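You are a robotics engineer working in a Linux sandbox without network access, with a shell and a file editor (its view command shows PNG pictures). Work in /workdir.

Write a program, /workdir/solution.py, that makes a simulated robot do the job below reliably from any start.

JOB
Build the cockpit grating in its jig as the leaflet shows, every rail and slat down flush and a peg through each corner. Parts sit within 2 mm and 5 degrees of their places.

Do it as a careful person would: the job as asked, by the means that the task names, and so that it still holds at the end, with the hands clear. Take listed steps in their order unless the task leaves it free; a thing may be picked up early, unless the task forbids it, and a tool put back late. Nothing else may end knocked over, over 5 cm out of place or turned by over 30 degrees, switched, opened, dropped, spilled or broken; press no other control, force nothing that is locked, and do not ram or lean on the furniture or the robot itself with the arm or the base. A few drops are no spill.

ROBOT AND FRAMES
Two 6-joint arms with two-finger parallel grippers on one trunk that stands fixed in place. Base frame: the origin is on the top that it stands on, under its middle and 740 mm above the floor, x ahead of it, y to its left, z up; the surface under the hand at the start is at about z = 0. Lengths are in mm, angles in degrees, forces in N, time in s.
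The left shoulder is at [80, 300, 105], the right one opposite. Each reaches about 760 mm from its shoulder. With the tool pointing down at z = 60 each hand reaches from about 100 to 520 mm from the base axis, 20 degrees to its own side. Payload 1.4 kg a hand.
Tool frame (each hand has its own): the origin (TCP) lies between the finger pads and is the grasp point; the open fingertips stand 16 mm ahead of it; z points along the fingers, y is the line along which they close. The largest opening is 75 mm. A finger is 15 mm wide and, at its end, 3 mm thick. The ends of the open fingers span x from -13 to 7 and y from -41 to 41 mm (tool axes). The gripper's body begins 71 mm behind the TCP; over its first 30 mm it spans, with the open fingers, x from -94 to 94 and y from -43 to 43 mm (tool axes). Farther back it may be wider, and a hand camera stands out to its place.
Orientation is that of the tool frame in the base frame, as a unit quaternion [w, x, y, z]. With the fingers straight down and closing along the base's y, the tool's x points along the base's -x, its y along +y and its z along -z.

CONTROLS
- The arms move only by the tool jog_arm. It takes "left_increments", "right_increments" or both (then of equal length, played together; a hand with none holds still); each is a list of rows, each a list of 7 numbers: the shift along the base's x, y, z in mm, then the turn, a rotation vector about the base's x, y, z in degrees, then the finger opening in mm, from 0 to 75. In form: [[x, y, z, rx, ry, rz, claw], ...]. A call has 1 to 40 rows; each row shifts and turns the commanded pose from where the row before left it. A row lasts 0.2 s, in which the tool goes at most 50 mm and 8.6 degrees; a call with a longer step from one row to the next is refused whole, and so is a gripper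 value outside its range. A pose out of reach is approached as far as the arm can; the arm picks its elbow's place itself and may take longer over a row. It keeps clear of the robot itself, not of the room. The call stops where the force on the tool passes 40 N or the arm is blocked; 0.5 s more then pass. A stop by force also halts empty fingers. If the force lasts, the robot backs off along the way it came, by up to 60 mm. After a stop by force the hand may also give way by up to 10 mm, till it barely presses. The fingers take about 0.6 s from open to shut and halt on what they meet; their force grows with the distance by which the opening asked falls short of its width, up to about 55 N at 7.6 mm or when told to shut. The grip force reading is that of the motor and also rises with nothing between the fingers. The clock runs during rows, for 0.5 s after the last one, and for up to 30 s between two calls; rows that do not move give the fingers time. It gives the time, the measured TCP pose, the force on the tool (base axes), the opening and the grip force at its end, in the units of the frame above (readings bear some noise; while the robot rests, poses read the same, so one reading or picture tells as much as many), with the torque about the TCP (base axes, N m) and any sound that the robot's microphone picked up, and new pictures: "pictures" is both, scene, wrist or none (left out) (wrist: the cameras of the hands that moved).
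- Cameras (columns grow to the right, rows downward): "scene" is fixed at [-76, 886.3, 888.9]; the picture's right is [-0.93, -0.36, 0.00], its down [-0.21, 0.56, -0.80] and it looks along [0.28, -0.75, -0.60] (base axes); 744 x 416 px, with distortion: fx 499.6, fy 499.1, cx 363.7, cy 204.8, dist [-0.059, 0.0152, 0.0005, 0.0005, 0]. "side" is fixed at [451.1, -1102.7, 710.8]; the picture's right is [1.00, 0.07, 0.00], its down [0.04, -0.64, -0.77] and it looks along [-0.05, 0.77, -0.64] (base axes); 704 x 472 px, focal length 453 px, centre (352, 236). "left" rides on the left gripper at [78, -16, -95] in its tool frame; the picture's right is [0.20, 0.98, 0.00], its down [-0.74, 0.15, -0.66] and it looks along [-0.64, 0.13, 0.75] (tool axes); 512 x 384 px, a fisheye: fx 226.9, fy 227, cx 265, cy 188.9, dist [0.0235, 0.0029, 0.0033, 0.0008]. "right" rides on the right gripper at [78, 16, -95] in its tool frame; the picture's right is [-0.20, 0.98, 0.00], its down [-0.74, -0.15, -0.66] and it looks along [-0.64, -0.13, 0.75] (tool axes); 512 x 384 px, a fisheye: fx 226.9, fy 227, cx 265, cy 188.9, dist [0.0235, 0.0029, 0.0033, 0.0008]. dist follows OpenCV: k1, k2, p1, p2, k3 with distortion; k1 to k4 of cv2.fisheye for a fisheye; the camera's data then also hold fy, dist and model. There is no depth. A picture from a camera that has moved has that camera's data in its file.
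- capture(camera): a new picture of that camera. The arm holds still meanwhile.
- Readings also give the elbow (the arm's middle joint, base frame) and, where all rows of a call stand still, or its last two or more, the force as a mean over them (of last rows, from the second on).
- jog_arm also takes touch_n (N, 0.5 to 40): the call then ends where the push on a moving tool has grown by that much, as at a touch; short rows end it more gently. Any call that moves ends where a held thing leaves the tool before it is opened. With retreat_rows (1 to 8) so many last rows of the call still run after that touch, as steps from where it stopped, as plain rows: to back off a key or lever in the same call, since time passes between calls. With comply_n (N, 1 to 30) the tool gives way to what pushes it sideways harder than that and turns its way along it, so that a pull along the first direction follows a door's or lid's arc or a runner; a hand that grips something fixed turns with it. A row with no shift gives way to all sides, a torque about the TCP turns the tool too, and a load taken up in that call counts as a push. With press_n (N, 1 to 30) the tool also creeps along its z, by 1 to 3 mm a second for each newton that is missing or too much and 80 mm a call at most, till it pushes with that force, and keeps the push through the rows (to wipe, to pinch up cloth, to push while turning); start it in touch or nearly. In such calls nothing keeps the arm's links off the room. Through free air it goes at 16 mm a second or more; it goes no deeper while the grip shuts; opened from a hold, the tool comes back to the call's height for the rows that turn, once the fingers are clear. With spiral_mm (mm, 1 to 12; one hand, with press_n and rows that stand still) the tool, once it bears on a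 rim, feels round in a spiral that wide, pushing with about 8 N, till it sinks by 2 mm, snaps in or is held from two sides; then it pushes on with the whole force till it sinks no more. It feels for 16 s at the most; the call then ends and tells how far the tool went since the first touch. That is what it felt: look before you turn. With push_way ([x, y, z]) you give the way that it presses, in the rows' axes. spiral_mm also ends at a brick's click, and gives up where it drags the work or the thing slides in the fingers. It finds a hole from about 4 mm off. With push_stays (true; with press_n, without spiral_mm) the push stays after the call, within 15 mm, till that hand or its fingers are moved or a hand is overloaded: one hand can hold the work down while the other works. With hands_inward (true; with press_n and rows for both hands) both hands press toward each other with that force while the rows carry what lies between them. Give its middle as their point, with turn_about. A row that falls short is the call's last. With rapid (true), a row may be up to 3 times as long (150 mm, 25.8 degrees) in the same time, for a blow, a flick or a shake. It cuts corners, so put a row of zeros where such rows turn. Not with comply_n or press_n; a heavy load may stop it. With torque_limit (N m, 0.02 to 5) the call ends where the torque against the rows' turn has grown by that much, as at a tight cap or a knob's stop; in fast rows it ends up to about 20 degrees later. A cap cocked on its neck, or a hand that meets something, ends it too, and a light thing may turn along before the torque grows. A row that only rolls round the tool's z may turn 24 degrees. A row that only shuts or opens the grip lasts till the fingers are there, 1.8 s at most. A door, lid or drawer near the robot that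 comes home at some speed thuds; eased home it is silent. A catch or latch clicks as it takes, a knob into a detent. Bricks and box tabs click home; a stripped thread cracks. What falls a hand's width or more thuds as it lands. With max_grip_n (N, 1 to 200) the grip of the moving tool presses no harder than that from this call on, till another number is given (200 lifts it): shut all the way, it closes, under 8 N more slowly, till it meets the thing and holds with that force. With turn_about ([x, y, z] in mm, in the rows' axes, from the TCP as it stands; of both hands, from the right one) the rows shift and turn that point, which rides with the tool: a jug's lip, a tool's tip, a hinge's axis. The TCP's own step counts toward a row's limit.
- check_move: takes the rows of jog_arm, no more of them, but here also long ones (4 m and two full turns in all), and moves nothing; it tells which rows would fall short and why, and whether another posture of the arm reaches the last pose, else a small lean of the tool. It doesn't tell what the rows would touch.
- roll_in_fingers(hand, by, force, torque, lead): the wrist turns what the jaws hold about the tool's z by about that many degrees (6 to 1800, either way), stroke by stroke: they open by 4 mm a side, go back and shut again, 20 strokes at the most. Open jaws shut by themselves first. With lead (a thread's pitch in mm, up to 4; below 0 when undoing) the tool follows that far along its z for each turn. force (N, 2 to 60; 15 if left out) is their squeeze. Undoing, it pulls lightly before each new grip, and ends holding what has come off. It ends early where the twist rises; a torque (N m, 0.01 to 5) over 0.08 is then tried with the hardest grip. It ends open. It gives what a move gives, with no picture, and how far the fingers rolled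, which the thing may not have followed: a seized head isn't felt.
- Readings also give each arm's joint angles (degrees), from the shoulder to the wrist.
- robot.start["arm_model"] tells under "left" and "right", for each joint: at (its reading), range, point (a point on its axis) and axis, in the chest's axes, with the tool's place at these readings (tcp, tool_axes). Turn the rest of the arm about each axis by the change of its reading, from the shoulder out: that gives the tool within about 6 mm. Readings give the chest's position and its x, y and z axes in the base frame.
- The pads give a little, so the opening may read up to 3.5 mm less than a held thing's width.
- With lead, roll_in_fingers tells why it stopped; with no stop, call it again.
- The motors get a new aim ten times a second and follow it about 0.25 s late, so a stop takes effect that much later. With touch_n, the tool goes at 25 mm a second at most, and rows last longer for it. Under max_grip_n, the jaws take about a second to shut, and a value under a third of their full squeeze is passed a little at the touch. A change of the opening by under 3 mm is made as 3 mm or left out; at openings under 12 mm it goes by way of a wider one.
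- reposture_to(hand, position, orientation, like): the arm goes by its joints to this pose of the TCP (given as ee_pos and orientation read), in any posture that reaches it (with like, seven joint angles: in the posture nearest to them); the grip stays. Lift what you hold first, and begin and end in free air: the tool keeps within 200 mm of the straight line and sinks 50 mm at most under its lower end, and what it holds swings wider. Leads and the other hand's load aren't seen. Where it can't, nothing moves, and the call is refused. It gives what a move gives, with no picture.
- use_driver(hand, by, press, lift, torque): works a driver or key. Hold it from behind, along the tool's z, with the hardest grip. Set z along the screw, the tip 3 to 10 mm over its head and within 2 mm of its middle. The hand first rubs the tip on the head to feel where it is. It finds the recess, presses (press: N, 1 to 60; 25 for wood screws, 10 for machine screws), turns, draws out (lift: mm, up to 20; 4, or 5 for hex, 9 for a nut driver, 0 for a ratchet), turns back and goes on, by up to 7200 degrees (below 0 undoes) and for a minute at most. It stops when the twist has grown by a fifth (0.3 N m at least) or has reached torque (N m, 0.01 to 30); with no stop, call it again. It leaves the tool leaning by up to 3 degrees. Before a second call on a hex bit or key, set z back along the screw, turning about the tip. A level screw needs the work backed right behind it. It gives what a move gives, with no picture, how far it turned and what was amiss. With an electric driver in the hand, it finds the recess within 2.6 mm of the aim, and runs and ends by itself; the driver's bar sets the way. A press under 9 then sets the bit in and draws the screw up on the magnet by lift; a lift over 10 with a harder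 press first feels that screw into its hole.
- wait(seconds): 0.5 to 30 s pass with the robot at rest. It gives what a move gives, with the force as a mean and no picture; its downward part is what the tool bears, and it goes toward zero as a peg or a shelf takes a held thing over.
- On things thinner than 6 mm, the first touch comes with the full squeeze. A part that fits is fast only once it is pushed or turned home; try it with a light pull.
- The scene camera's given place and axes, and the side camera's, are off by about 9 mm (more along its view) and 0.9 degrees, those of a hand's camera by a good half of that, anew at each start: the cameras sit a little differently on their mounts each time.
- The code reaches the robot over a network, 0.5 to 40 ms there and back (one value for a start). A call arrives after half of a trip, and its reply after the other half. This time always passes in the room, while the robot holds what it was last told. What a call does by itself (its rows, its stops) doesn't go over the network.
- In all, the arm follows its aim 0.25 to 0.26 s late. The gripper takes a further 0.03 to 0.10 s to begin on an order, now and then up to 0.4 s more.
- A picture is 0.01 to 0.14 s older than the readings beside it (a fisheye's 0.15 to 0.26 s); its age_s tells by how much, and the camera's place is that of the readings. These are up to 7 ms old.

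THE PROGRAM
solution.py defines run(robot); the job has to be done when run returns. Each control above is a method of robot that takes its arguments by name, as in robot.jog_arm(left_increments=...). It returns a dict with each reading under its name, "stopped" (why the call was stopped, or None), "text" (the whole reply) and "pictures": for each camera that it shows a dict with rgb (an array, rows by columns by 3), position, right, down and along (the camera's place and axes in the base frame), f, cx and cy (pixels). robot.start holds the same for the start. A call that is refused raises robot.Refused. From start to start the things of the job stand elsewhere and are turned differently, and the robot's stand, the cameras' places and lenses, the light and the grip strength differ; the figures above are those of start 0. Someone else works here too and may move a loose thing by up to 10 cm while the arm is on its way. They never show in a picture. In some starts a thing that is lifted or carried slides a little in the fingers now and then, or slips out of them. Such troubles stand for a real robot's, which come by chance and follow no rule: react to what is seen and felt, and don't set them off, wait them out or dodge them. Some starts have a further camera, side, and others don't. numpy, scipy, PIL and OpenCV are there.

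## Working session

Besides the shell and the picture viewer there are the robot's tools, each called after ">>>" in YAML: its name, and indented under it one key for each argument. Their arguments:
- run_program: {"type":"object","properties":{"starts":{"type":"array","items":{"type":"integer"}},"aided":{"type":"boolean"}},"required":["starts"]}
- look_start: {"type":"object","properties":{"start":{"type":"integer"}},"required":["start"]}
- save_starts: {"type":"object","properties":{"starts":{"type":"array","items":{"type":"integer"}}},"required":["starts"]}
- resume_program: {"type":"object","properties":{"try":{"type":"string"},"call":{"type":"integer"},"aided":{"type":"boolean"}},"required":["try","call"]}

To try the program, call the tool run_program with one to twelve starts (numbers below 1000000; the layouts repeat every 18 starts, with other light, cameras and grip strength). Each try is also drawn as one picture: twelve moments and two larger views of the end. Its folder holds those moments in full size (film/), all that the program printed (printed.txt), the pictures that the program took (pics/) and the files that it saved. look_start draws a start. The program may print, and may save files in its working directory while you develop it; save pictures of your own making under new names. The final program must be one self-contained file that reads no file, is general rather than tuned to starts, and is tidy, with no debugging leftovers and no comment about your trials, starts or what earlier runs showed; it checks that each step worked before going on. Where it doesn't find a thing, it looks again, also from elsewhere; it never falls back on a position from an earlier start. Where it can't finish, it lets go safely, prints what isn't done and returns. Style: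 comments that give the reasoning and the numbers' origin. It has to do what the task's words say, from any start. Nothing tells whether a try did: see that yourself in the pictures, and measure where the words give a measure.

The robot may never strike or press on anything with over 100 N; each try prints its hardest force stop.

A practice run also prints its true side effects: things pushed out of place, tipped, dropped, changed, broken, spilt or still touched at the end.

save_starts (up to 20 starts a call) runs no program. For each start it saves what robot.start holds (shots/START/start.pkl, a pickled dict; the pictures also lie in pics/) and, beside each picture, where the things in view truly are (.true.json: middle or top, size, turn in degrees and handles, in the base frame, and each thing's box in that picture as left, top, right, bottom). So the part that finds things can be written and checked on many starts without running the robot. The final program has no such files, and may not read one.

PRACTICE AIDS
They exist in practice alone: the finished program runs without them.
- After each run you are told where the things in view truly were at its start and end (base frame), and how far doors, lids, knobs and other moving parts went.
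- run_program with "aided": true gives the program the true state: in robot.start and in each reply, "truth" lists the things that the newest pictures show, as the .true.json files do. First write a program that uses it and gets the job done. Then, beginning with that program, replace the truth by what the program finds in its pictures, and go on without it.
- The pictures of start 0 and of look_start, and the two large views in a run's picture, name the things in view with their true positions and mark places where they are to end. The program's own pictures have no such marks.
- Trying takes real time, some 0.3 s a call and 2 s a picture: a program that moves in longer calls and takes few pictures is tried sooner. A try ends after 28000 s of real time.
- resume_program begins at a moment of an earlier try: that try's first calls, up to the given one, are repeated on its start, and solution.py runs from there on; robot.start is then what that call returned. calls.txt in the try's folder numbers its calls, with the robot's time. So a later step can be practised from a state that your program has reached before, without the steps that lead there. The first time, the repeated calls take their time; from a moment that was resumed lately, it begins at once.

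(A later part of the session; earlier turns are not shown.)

>>> run_program:
  starts: [54,58,60,61,64,65,67,69]
  aided: false

```text
start 54: the program ran to its end; ended at 1167 s after 614 calls; force stops 0; side effects: none; picture: runs/036_start54/film.png
truly, at the start (base frame, mm): long rail middle [365.0, -28.0, 10.0], turned -177.0 degrees; long rail middle [399.0, 43.0, 10.0], turned -4.0 degrees; short rail middle [165.0, -489.0, 10.0], turned -41.0 degrees; short rail middle [312.0, -486.0, 10.0], turned -94.0 degrees; corner peg middle [218.0, -277.0, 17.0], turned -162.0 degrees; corner peg middle [394.0, -623.0, 17.0], turned 140.0 degrees; corner peg middle [243.0, -615.0, 17.0], turned 78.0 degrees; corner peg middle [552.0, -656.0, 17.0], turned -15.0 degrees; long bearer middle [495.0, 136.0, 10.0], turned 7.0 degrees; long bearer middle [483.0, 202.0, 10.0], turned 3.0 degrees; long bearer middle [319.0, 312.0, 10.0], turned -177.0 degrees; cross slat middle [753.0, -488.0, 10.0], turned 78.0 degrees; cross slat middle [440.0, -700.0, 10.0], turned 20.0 degrees; cross slat middle [450.0, -422.0, 10.0], turned -81.0 degrees; cross slat middle [529.0, -407.0, 10.0], turned 91.0 degrees; cross slat middle [386.0, -466.0, 10.0], turned 81.0 degrees
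truly, at the end (base frame, mm): long rail middle [395.0, -100.0, 22.0], turned -180.0 degrees; long rail middle [396.0, -281.0, 22.0], turned 0.0 degrees; short rail middle [263.0, -191.0, 22.0], turned -90.0 degrees; short rail middle [528.0, -190.0, 22.0], turned 90.0 degrees; corner peg middle [263.0, -281.0, 29.0], turned -160.0 degrees; corner peg middle [527.0, -280.0, 29.0], turned -172.0 degrees; corner peg middle [263.0, -100.0, 29.0], turned -167.0 degrees; corner peg middle [527.0, -100.0, 29.0], turned 156.0 degrees; long bearer middle [395.0, -191.0, 22.0], turned 0.0 degrees; long bearer middle [395.0, -149.0, 22.0], turned 0.0 degrees; long bearer middle [395.0, -233.0, 22.0], turned -180.0 degrees; cross slat middle [395.0, -191.0, 22.0], turned -90.0 degrees; cross slat middle [438.0, -191.0, 22.0], turned 90.0 degrees; cross slat middle [354.0, -191.0, 22.0], turned 90.0 degrees; cross slat middle [480.0, -191.0, 22.0], turned 90.0 degrees; cross slat middle [312.0, -191.0, 22.0], turned 90.0 degrees
The grating is built.

start 58: the program ran to its end; ended at 932 s after 499 calls; force stops 0; side effects: none; picture: runs/036_start58/film.png
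truly, at the start (base frame, mm): long rail middle [253.0, -33.0, 10.0], turned 10.0 degrees; long rail middle [406.0, 44.0, 10.0], turned 1.0 degrees; short rail middle [282.0, -467.0, 10.0], turned -88.0 degrees; short rail middle [161.0, -522.0, 10.0], turned -120.0 degrees; corner peg middle [561.0, -656.0, 17.0], turned 150.0 degrees; corner peg middle [510.0, -319.0, 17.0], turned -160.0 degrees; corner peg middle [353.0, -587.0, 17.0], turned 117.0 degrees; corner peg middle [680.0, -433.0, 17.0], turned -111.0 degrees; long bearer middle [330.0, 239.0, 10.0], turned -158.0 degrees; long bearer middle [395.0, 153.0, 10.0], turned 0.0 degrees; long bearer middle [537.0, 94.0, 10.0], turned -180.0 degrees; cross slat middle [335.0, -469.0, 10.0], turned -89.0 degrees; cross slat middle [457.0, -419.0, 10.0], turned -99.0 degrees; cross slat middle [305.0, -703.0, 10.0], turned 72.0 degrees; cross slat middle [513.0, -451.0, 10.0], turned -88.0 degrees; cross slat middle [569.0, -463.0, 10.0], turned 96.0 degrees
truly, at the end (base frame, mm): long rail middle [394.0, -281.0, 22.0], turned 0.0 degrees; long rail middle [394.0, -100.0, 22.0], turned -180.0 degrees; short rail middle [262.0, -191.0, 22.0], turned -90.0 degrees; short rail middle [527.0, -190.0, 22.0], turned 90.0 degrees; corner peg middle [263.0, -101.0, 29.0], turned -127.0 degrees; corner peg middle [527.0, -280.0, 29.0], turned -139.0 degrees; corner peg middle [263.0, -281.0, 29.0], turned 162.0 degrees; corner peg middle [527.0, -100.0, 29.0], turned -55.0 degrees; long bearer middle [394.0, -233.0, 22.0], turned -180.0 degrees; long bearer middle [394.0, -191.0, 22.0], turned 0.0 degrees; long bearer middle [394.0, -149.0, 22.0], turned -180.0 degrees; cross slat middle [436.0, -190.0,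 22.0], turned -90.0 degrees; cross slat middle [352.0, -191.0, 22.0], turned -90.0 degrees; cross slat middle [478.0, -190.0, 22.0], turned -90.0 degrees; cross slat middle [394.0, -191.0, 22.0], turned 90.0 degrees; cross slat middle [310.0, -191.0, 22.0], turned -90.0 degrees
The grating is built.

start 60: the program ran to its end; ended at 1095 s after 592 calls; force stops 0; side effects: none; picture: runs/036_start60/film.png
truly, at the start (base frame, mm): long rail middle [424.0, -153.0, 10.0], turned -180.0 degrees; long rail middle [297.0, -41.0, 10.0], turned -8.0 degrees; short rail middle [99.0, -448.0, 10.0], turned -177.0 degrees; short rail middle [281.0, -531.0, 10.0], turned 71.0 degrees; corner peg middle [633.0, -537.0, 17.0], turned -172.0 degrees; corner peg middle [443.0, -453.0, 17.0], turned -159.0 degrees; corner peg middle [71.0, -507.0, 17.0], turned 132.0 degrees; corner peg middle [373.0, -773.0, 17.0], turned -40.0 degrees; long bearer middle [368.0, 51.0, 10.0], turned -176.0 degrees; long bearer middle [438.0, 230.0, 10.0], turned -163.0 degrees; long bearer middle [394.0, 109.0, 10.0], turned 6.0 degrees; cross slat middle [387.0, -562.0, 10.0], turned -92.0 degrees; cross slat middle [490.0, -822.0, 10.0], turned -162.0 degrees; cross slat middle [488.0, -496.0, 11.0], turned 92.0 degrees; cross slat middle [693.0, -687.0, 10.0], turned 93.0 degrees; cross slat middle [548.0, -510.0, 10.0], turned -93.0 degrees
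truly, at the end (base frame, mm): long rail middle [396.0, -199.0, 22.0], turned -180.0 degrees; long rail middle [395.0, -380.0, 22.0], turned 0.0 degrees; short rail middle [263.0, -289.0, 22.0], turned -90.0 degrees; short rail middle [527.0, -290.0, 22.0], turned 90.0 degrees; corner peg middle [527.0, -200.0, 29.0], turned -111.0 degrees; corner peg middle [263.0, -199.0, 29.0], turned -113.0 degrees; corner peg middle [262.0, -379.0, 29.0], turned -171.0 degrees; corner peg middle [527.0, -380.0, 29.0], turned -6.0 degrees; long bearer middle [395.0, -247.0, 22.0], turned 180.0 degrees; long bearer middle [395.0, -331.0, 22.0], turned 180.0 degrees; long bearer middle [395.0, -289.0, 22.0], turned 0.0 degrees; cross slat middle [479.0, -290.0, 22.0], turned 90.0 degrees; cross slat middle [353.0, -289.0, 22.0], turned -90.0 degrees; cross slat middle [395.0, -289.0, 22.0], turned -90.0 degrees; cross slat middle [311.0, -289.0, 22.0], turned 90.0 degrees; cross slat middle [437.0, -290.0, 22.0], turned 90.0 degrees
The grating is built.

start 61: the program ran to its end; ended at 917 s after 513 calls; force stops 0; side effects: none; picture: runs/036_start61/film.png
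truly, at the start (base frame, mm): long rail middle [352.0, -32.0, 10.0], turned -174.0 degrees; long rail middle [392.0, 50.0, 10.0], turned 1.0 degrees; short rail middle [190.0, -424.0, 10.0], turned -89.0 degrees; short rail middle [311.0, -460.0, 10.0], turned -96.0 degrees; corner peg middle [119.0, -407.0, 17.0], turned -29.0 degrees; corner peg middle [746.0, -411.0, 17.0], turned 30.0 degrees; corner peg middle [608.0, -607.0, 17.0], turned -40.0 degrees; corner peg middle [571.0, -373.0, 17.0], turned 115.0 degrees; long bearer middle [401.0, 104.0, 10.0], turned 1.0 degrees; long bearer middle [395.0, 153.0, 10.0], turned 0.0 degrees; long bearer middle [591.0, 258.0, 10.0], turned 109.0 degrees; cross slat middle [386.0, -429.0, 10.0], turned -88.0 degrees; cross slat middle [439.0, -560.0, 10.0], turned -4.0 degrees; cross slat middle [442.0, -434.0, 10.0], turned 89.0 degrees; cross slat middle [501.0, -438.0, 10.0], turned -80.0 degrees; cross slat middle [381.0, -648.0, 10.0], turned -26.0 degrees
truly, at the end (base frame, mm): long rail middle [396.0, -100.0, 22.0], turned -180.0 degrees; long rail middle [395.0, -281.0, 22.0], turned 0.0 degrees; short rail middle [528.0, -190.0, 22.0], turned 90.0 degrees; short rail middle [263.0, -190.0, 22.0], turned -90.0 degrees; corner peg middle [263.0, -281.0, 29.0], turned 40.0 degrees; corner peg middle [527.0, -280.0, 29.0], turned 33.0 degrees; corner peg middle [263.0, -100.0, 29.0], turned 48.0 degrees; corner peg middle [527.0, -100.0, 29.0], turned 140.0 degrees; long bearer middle [395.0, -191.0, 22.0], turned 0.0 degrees; long bearer middle [395.0, -149.0, 22.0], turned 0.0 degrees; long bearer middle [395.0, -233.0, 22.0], turned 0.0 degrees; cross slat middle [395.0, -190.0, 22.0], turned -90.0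 degrees; cross slat middle [353.0, -191.0, 22.0], turned 90.0 degrees; cross slat middle [479.0, -190.0, 22.0], turned 90.0 degrees; cross slat middle [312.0, -191.0, 22.0], turned 90.0 degrees; cross slat middle [437.0, -190.0, 22.0], turned 90.0 degrees
The grating is built.

start 64: the program ran to its end; ended at 1062 s after 551 calls; force stops 0; side effects: none; picture: runs/036_start64/film.png
truly, at the start (base frame, mm): long rail middle [417.0, 353.0, 10.0], turned -178.0 degrees; long rail middle [266.0, 441.0, 10.0], turned 172.0 degrees; short rail middle [146.0, 59.0, 10.0], turned -97.0 degrees; short rail middle [250.0, -11.0, 10.0], turned 110.0 degrees; corner peg middle [559.0, -316.0, 17.0], turned -140.0 degrees; corner peg middle [580.0, -249.0, 17.0], turned 72.0 degrees; corner peg middle [409.0, -52.0, 17.0], turned -93.0 degrees; corner peg middle [403.0, -268.0, 17.0], turned 69.0 degrees; long bearer middle [389.0, 514.0, 10.0], turned 2.0 degrees; long bearer middle [400.0, 571.0, 10.0], turned 6.0 degrees; long bearer middle [483.0, 714.0, 10.0], turned -47.0 degrees; cross slat middle [354.0, -39.0, 10.0], turned -75.0 degrees; cross slat middle [688.0, -106.0, 10.0], turned 126.0 degrees; cross slat middle [462.0, -24.0, 10.0], turned -96.0 degrees; cross slat middle [528.0, -39.0, 10.0], turned -91.0 degrees; cross slat middle [565.0, -45.0, 10.0], turned -90.0 degrees
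truly, at the end (base frame, mm): long rail middle [396.0, 119.0, 22.0], turned 0.0 degrees; long rail middle [396.0, 300.0, 22.0], turned -180.0 degrees; short rail middle [263.0, 210.0, 22.0], turned -90.0 degrees; short rail middle [527.0, 210.0, 22.0], turned 90.0 degrees; corner peg middle [527.0, 300.0, 29.0], turned -12.0 degrees; corner peg middle [263.0, 300.0, 29.0], turned -133.0 degrees; corner peg middle [527.0, 120.0, 29.0], turned -65.0 degrees; corner peg middle [263.0, 120.0, 29.0], turned -41.0 degrees; long bearer middle [396.0, 209.0, 22.0], turned 0.0 degrees; long bearer middle [396.0, 251.0, 22.0], turned 0.0 degrees; long bearer middle [396.0, 167.0, 22.0], turned 0.0 degrees; cross slat middle [395.0, 210.0, 22.0], turned -90.0 degrees; cross slat middle [354.0, 209.0, 22.0], turned -90.0 degrees; cross slat middle [479.0, 210.0, 22.0], turned -90.0 degrees; cross slat middle [311.0, 210.0, 22.0], turned -90.0 degrees; cross slat middle [437.0, 210.0, 22.0], turned 90.0 degrees
The grating is built.

start 65: the program ran to its end; ended at 975 s after 511 calls; force stops 0; side effects: none; picture: runs/036_start65/film.png
truly, at the start (base frame, mm): long rail middle [385.0, -45.0, 10.0], turned 2.0 degrees; long rail middle [360.0, 45.0, 10.0], turned 5.0 degrees; short rail middle [223.0, -469.0, 10.0], turned -89.0 degrees; short rail middle [294.0, -487.0, 10.0], turned 93.0 degrees; corner peg middle [216.0, -309.0, 17.0], turned -54.0 degrees; corner peg middle [369.0, -318.0, 17.0], turned -58.0 degrees; corner peg middle [410.0, -649.0, 17.0], turned 58.0 degrees; corner peg middle [616.0, -646.0, 17.0], turned -30.0 degrees; long bearer middle [398.0, 106.0, 10.0], turned 1.0 degrees; long bearer middle [307.0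, 158.0, 10.0], turned -4.0 degrees; long bearer middle [283.0, 221.0, 10.0], turned 5.0 degrees; cross slat middle [364.0, -443.0, 10.0], turned -97.0 degrees; cross slat middle [418.0, -455.0, 10.0], turned -94.0 degrees; cross slat middle [465.0, -428.0, 10.0], turned -91.0 degrees; cross slat middle [528.0, -442.0, 10.0], turned -98.0 degrees; cross slat middle [707.0, -467.0, 10.0], turned 79.0 degrees
truly, at the end (base frame, mm): long rail middle [394.0, -100.0, 22.0], turned 180.0 degrees; long rail middle [394.0, -281.0, 22.0], turned 0.0 degrees; short rail middle [527.0, -191.0, 22.0], turned 90.0 degrees; short rail middle [262.0, -190.0, 22.0], turned -90.0 degrees; corner peg middle [263.0, -100.0, 29.0], turned -3.0 degrees; corner peg middle [263.0, -280.0, 29.0], turned -52.0 degrees; corner peg middle [527.0, -281.0, 29.0], turned 101.0 degrees; corner peg middle [527.0, -100.0, 29.0], turned 28.0 degrees; long bearer middle [394.0, -148.0, 22.0], turned 0.0 degrees; long bearer middle [394.0, -232.0, 22.0], turned 180.0 degrees; long bearer middle [394.0, -190.0, 22.0], turned 0.0 degrees; cross slat middle [394.0, -190.0, 22.0], turned 90.0 degrees; cross slat middle [436.0, -190.0, 22.0], turned 90.0 degrees; cross slat middle [310.0, -190.0, 22.0], turned 90.0 degrees; cross slat middle [352.0, -190.0, 22.0], turned 90.0 degrees; cross slat middle [478.0, -191.0, 22.0], turned 90.0 degrees
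The grating is built.

start 67: the program ran to its end; ended at 897 s after 500 calls; force stops 0; side effects: none; picture: runs/036_start67/film.png
truly, at the start (base frame, mm): long rail middle [361.0, -59.0, 10.0], turned -179.0 degrees; long rail middle [383.0, 7.0, 10.0], turned 0.0 degrees; short rail middle [91.0, -533.0, 10.0], turned 10.0 degrees; short rail middle [275.0, -532.0, 10.0], turned 63.0 degrees; corner peg middle [611.0, -561.0, 17.0], turned 89.0 degrees; corner peg middle [266.0, -728.0, 17.0], turned -18.0 degrees; corner peg middle [535.0, -368.0, 17.0], turned -64.0 degrees; corner peg middle [363.0, -384.0, 17.0], turned 19.0 degrees; long bearer middle [426.0, 56.0, 10.0], turned -2.0 degrees; long bearer middle [441.0, 129.0, 10.0], turned 1.0 degrees; long bearer middle [345.0, 207.0, 10.0], turned -161.0 degrees; cross slat middle [589.0, -782.0, 10.0], turned -43.0 degrees; cross slat middle [411.0, -494.0, 10.0], turned -95.0 degrees; cross slat middle [468.0, -508.0, 10.0], turned -96.0 degrees; cross slat middle [516.0, -479.0, 10.0], turned -91.0 degrees; cross slat middle [565.0, -495.0, 10.0], turned -90.0 degrees
truly, at the end (base frame, mm): long rail middle [395.0, -150.0, 22.0], turned 180.0 degrees; long rail middle [394.0, -330.0, 22.0], turned 0.0 degrees; short rail middle [527.0, -240.0, 22.0], turned 90.0 degrees; short rail middle [263.0, -239.0, 22.0], turned -90.0 degrees; corner peg middle [527.0, -150.0, 29.0], turned 143.0 degrees; corner peg middle [527.0, -330.0, 29.0], turned -56.0 degrees; corner peg middle [263.0, -329.0, 29.0], turned 41.0 degrees; long bearer middle [395.0, -240.0, 22.0], turned 0.0 degrees; long bearer middle [395.0, -282.0, 22.0], turned 0.0 degrees; long bearer middle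 [395.0, -197.0, 22.0], turned 180.0 degrees; cross slat middle [395.0, -240.0, 22.0], turned -90.0 degrees; cross slat middle [353.0, -240.0, 22.0], turned 90.0 degrees; cross slat middle [437.0, -240.0, 22.0], turned -90.0 degrees; cross slat middle [479.0, -240.0, 22.0], turned 90.0 degrees; cross slat middle [311.0, -239.0, 22.0], turned 90.0 degrees; rim segment middle [200.0, 787.0, 10.0], turned -90.0 degrees
The grating is built.

start 69: the program ran to its end; ended at 947 s after 509 calls; force stops 0; side effects: none; picture: runs/036_start69/film.png
truly, at the start (base frame, mm): long rail middle [380.0, 75.0, 10.0], turned 175.0 degrees; long rail middle [354.0, 158.0, 10.0], turned -1.0 degrees; short rail middle [247.0, -352.0, 10.0], turned -90.0 degrees; short rail middle [307.0, -371.0, 10.0], turned 92.0 degrees; corner peg middle [695.0, -340.0, 17.0], turned -149.0 degrees; corner peg middle [527.0, -534.0, 17.0], turned 171.0 degrees; corner peg middle [663.0, -410.0, 17.0], turned -38.0 degrees; corner peg middle [518.0, -219.0, 17.0], turned 105.0 degrees; long bearer middle [358.0, 209.0, 10.0], turned 0.0 degrees; long bearer middle [368.0, 265.0, 10.0], turned -8.0 degrees; long bearer middle [524.0, 367.0, 10.0], turned 9.0 degrees; cross slat middle [175.0, -286.0, 10.0], turned 108.0 degrees; cross slat middle [388.0, -309.0, 10.0], turned 98.0 degrees; cross slat middle [438.0, -344.0, 10.0], turned -89.0 degrees; cross slat middle [487.0, -357.0, 10.0], turned 89.0 degrees; cross slat middle [568.0, -358.0, 10.0], turned -99.0 degrees
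truly, at the end (base frame, mm): long rail middle [394.0, 1.0, 22.0], turned 180.0 degrees; long rail middle [394.0, -180.0, 22.0], turned 0.0 degrees; short rail middle [527.0, -90.0, 22.0], turned 90.0 degrees; short rail middle [262.0, -90.0, 22.0], turned -90.0 degrees; corner peg middle [527.0, 0.0, 29.0], turned 3.0 degrees; corner peg middle [527.0, -180.0, 29.0], turned -136.0 degrees; corner peg middle [262.0, -180.0, 29.0], turned -13.0 degrees; corner peg middle [262.0, 0.0, 29.0], turned 136.0 degrees; long bearer middle [394.0, -48.0, 22.0], turned 0.0 degrees; long bearer middle [394.0, -132.0, 22.0], turned 0.0 degrees; long bearer middle [394.0, -90.0, 22.0], turned 0.0 degrees; cross slat middle [394.0, -90.0, 22.0], turned 90.0 degrees; cross slat middle [352.0, -90.0, 22.0], turned 90.0 degrees; cross slat middle [436.0, -90.0, 22.0], turned -90.0 degrees; cross slat middle [478.0, -90.0, 22.0], turned -90.0 degrees; cross slat middle [311.0, -89.0, 22.0], turned -90.0 degrees
The grating is built.
```

```bash
cd /workdir && python dev/s.py 036 | cut -c1-1100; ls runs/036_start67/film
```

```text
036_start54  S50{'corner peg': 1}IIIIII 78:lr(358,-29)rW+ 98:lr(392,42)rW+ 119:sr(303,-486)rW+ 142:sr(155,-488)rW+ 165:cp(210,-276)rWp+ 190:cp(383,-623)r[192 lost cp(371,-625)][192 !something has been moved]I 199:cp(232,-614)rWpp+ 223:cp(384,-623)rW+ 249:cp(542,-657)rD 267:cp(259,-712)rW+ 290:lb(478,201)lW+ 314:lb(490,134)rW+ 350:lb(315,312)lD 368:lb(290,70)rW+ 390:cs(442,-422)rW+ 412:cs(377,-465)rW+ 433:cs(520,-408)rW+ 463:cs(429,-700)rD 480:cs(224,-690)rW+ 503:SWING[509 lost cs(685,-512)]I 516:SWING[522 lost cs(627,-511)]I 529:cs(630,-501)rWWW[571 !the part doesn't go in]D~ 579:CHECK 586:cs(358,-460)rW+ 607:CHECK #614 t1166 END cpu 137 mem 355 open {} 

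036_start58  S50 50:lr(245,-33)rW+ 70:lr(399,42)rD 90:lr(103,-706)rW+ 110:sr(148,-520)rW+ 130:sr(270,-466)rW+ 153:cp(499,-321)rW+ 177:cp(340,-587)rWpp+ 200:cp(547,-658)rD 219:cp(153,-712)rWp+ 242:cp(668,-436)r~D 259:cp(359,-686)rW+ 283:lb(390,152)rW+ 308:lb(531,91)lW+ 333:lb(325,239)rW+ 365:cs(290,-702)rW+ 391:cs(323,-468)rW+ 413:cs(501,-453)rW+ 435:cs(445,-420)rW+ 458:cs(557,-465)rWW+ 492:CHECK #499 t931 END cpu 103 mem 364 open {} 

036_start60  S50 50:lr(298,-39)rW+ 73:lr(425,-150)rW+ 93:sr(285,-529)rW+ 114:sr(103,-447)rW+ 134:cp(447,-450)rD 151:cp(76,-506)rWpppp+ 176:cp(328,-625)rWp+ 198:cp(379,-771)rW+ 221:cp(638,-533)rD 239:cp(294,-690)rWppp+ 267:lb(368,52)r[278 lost cs(492,-493)]W+I 292:lb(394,111)rW+ 313:lb(437,233)lD 331:lb(328,8)rW+ 353:cs(392,-559)rWW+ 385:cs(434,-558)rW+ 409:cs(552,-507)r~WW~+ 448:SWING[459 lost cs(497,-783)]I 466:cs(485,-784)rD 489:cs(436,-554)rW+ 511:SWING[516 lost cs(666,-694)]I 523:SWING[531 lost cs(630,-699)]I 538:cs(639,-691)rD 559:cs(271,-744)rW+ 585:CHECK #592 t1095 END cpu 121 mem 397 open {} 

036_start61  S50 50:lr(347,-30)rW+ 74:lr(386,51)rW+ 97:sr(309,-459)rW+ 120:sr(188,-423)rW+ 141:cp(116,-406)rW+ 161:cp(568,-369)rW+ 186:cp(607,-603)rD 206:cp(320,256)lW+ 227:cp(744,-406)r[238 !the fingers were held up] 238:cp(745,-405)rD 258:cp(296,-671)rW+ 280:lb(395,105)rW+ 305:lb(389,155)lW+ 327:lb(584,262)lD 349:lb(380,73)rW+ 375:cs(441,-431)rW+ 399:cs(385,-426)rW+ 423:cs(381,-645)rW+ 448:cs(500,-435)rWW+ 480:cs(438,-557)rW+ 506:CHECK #513 t916 END cpu 103 mem 379 open {} 

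036_start64  S50 50:lr(255,439)lW+ 70:lr(405,351)lD 87:lr(139,697)lW+ 109:sr(134,57)lW+ 129:sr(239,-11)lW+ 149:cp(391,-269)rW+ 170:cp(397,-53)lW+ 197:cp(568,-250)rD 215:cp(138,139)lW+ 239:cp(547,-318)rD 258:cp(176,142)lW+ 280:lb(378,511)lW+ 301:lb(389,570)lW+ 322:SWING[329 lost lb(445,644)]I 336:lb(436,666)lW+ 358:cs(343,-40)l[360 lost cs(342,-40)][360 !something has been moved]I 364:cs(395,-72)lW+ 386:cs(450,-25)lW+ 410:cs(517,-40)rWW+ 445:cs(553,-46)rD 470:cs(390,-45)lW+ 496:SWING[505 lost cs(656,-135)]I 512:cs(649,-127)rW+ 538:CHECK[546 rej cp(251,298)]P #551 t1062 END cpu 121 mem 372 open {} 

036_start65  S50 50:lr(355,49)rW+ 74:lr(380,-40)rD 91:lr(136,-18)lW+ 114:sr(294,-482)rW+ 135:sr(222,-464)rW+ 159:cp(367,-313)rW+ 179:cp(214,-304)rWp+ 201:cp(411,-643)rW+ 224:cp(617,-638)rD 245:cp(397,-685)rW+ 269:lb(393,111)rW+ 293:lb(301,163)rW+ 319:lb(277,226)lD 337:lb(212,73)rW+ 361:cs(465,-422)rW+ 382:cs(418,-449)rW+ 403:cs(364,-437)rW+ 424:cs(527,-435)rW+ 445:SWING[456 lost cs(661,-415)]I 463:cs(637,-424)rD 482:cs(485,-458)rW+ 504:CHECK #511 t975 END cpu 107 mem 375 open {} 

036_start67  S50 50:lr(368,-51)rW+ 70:lr(389,15)rW+ 93:sr(291,-525)rW+ 113:sr(106,-529)rW[135 rej sr(538,-229)]+ 139:cp(376,-376)rW+ 162:cp(285,-721)rW+ 186:cp(547,-357)rWppp+ 213:cp(626,-549)rD 233:cp(382,-720)rW+ 259:lb(431,65)rW+ 286:lb(348,215)rW+ 308:lb(446,138)rW+ 334:cs(425,-484)rWW+ 363:cs(483,-498)rW+ 385:cs(531,-468)rW+ 410:cs(608,-770)rD 427:cs(337,-652)rW+ 450:cs(579,-483)r~D 470:cs(189,-738)rW+ 493:CHECK #500 t897 END cpu 106 mem 370 open {} 

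036_start69  S50 50:lr(381,78)lW+ 71:lr(354,161)r~W+ 97:sr(308,-367)rW+ 117:sr(248,-348)rW+ 141:cp(518,-215)rWpppp+ 169:cp(529,-530)rW+ 193:cp(664,-406)rD 212:cp(423,-585)rW+ 234:cp(696,-335)r~D~ 257:cp(500,148)lW+ 279:lb(359,213)lW+ 300:lb(525,371)lW+ 322:lb(368,268)lW+ 346:cs(487,-353)rWW+ 383:cs(439,-340)r[385 lost cs(439,-340)][385 !something has been moved]I 389:cs(389,-305)r~W+ 410:cs(484,-371)rW+ 433:cs(176,-281)r~W+ 455:cs(569,-354)rD 476:cs(256,154)lW+ 501:CHECK #509 t946 END cpu 111 mem 318 open {} 

00_0s.png
01_24s.png
02_63s.png
03_115s.png
04_149s.png
05_218s.png
06_277s.png
07_395s.png
08_493s.png
09_615s.png
10_847s.png
11_897s.png
```

View /workdir/runs/036_start67/film.png

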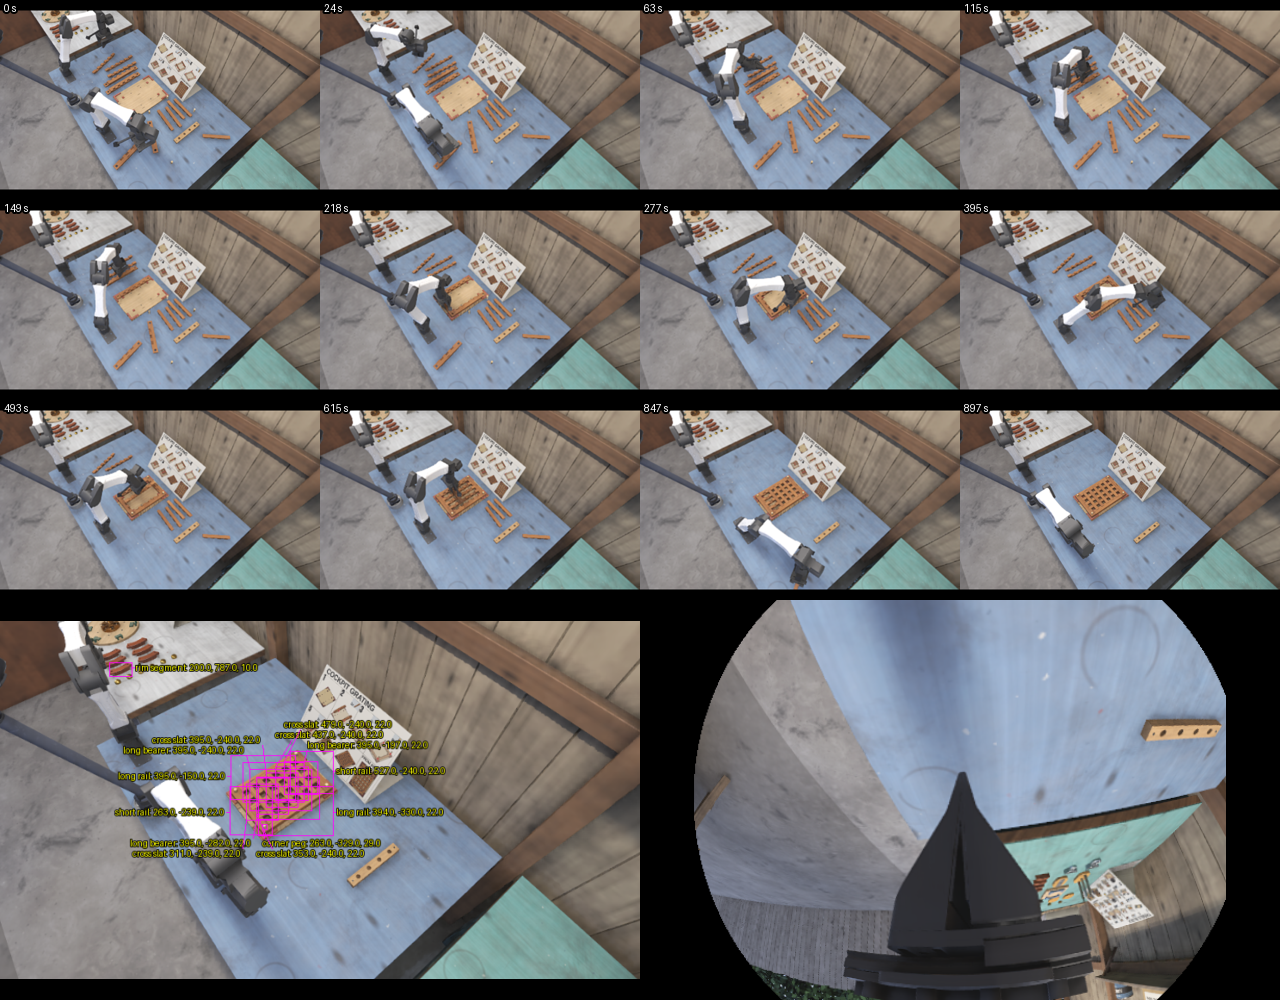

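```bash
cd /workdir && ls runs/036_start67/pics/*.png | tail -3; python - <<'EOF'
import cv2,glob,numpy as np
fs=sorted(glob.glob('/workdir/runs/036_start67/pics/*.png'),key=lambda f:int(f.split('/')[-1].split('_')[0]))[-3:]
cv2.imwrite('/tmp/a.png',np.hstack([cv2.imread(f)[:300,40:480] for f in fs]))
EOF
```

```text
runs/036_start67/pics/543_right.png
runs/036_start67/pics/545_right.png
runs/036_start67/pics/548_right.png
```

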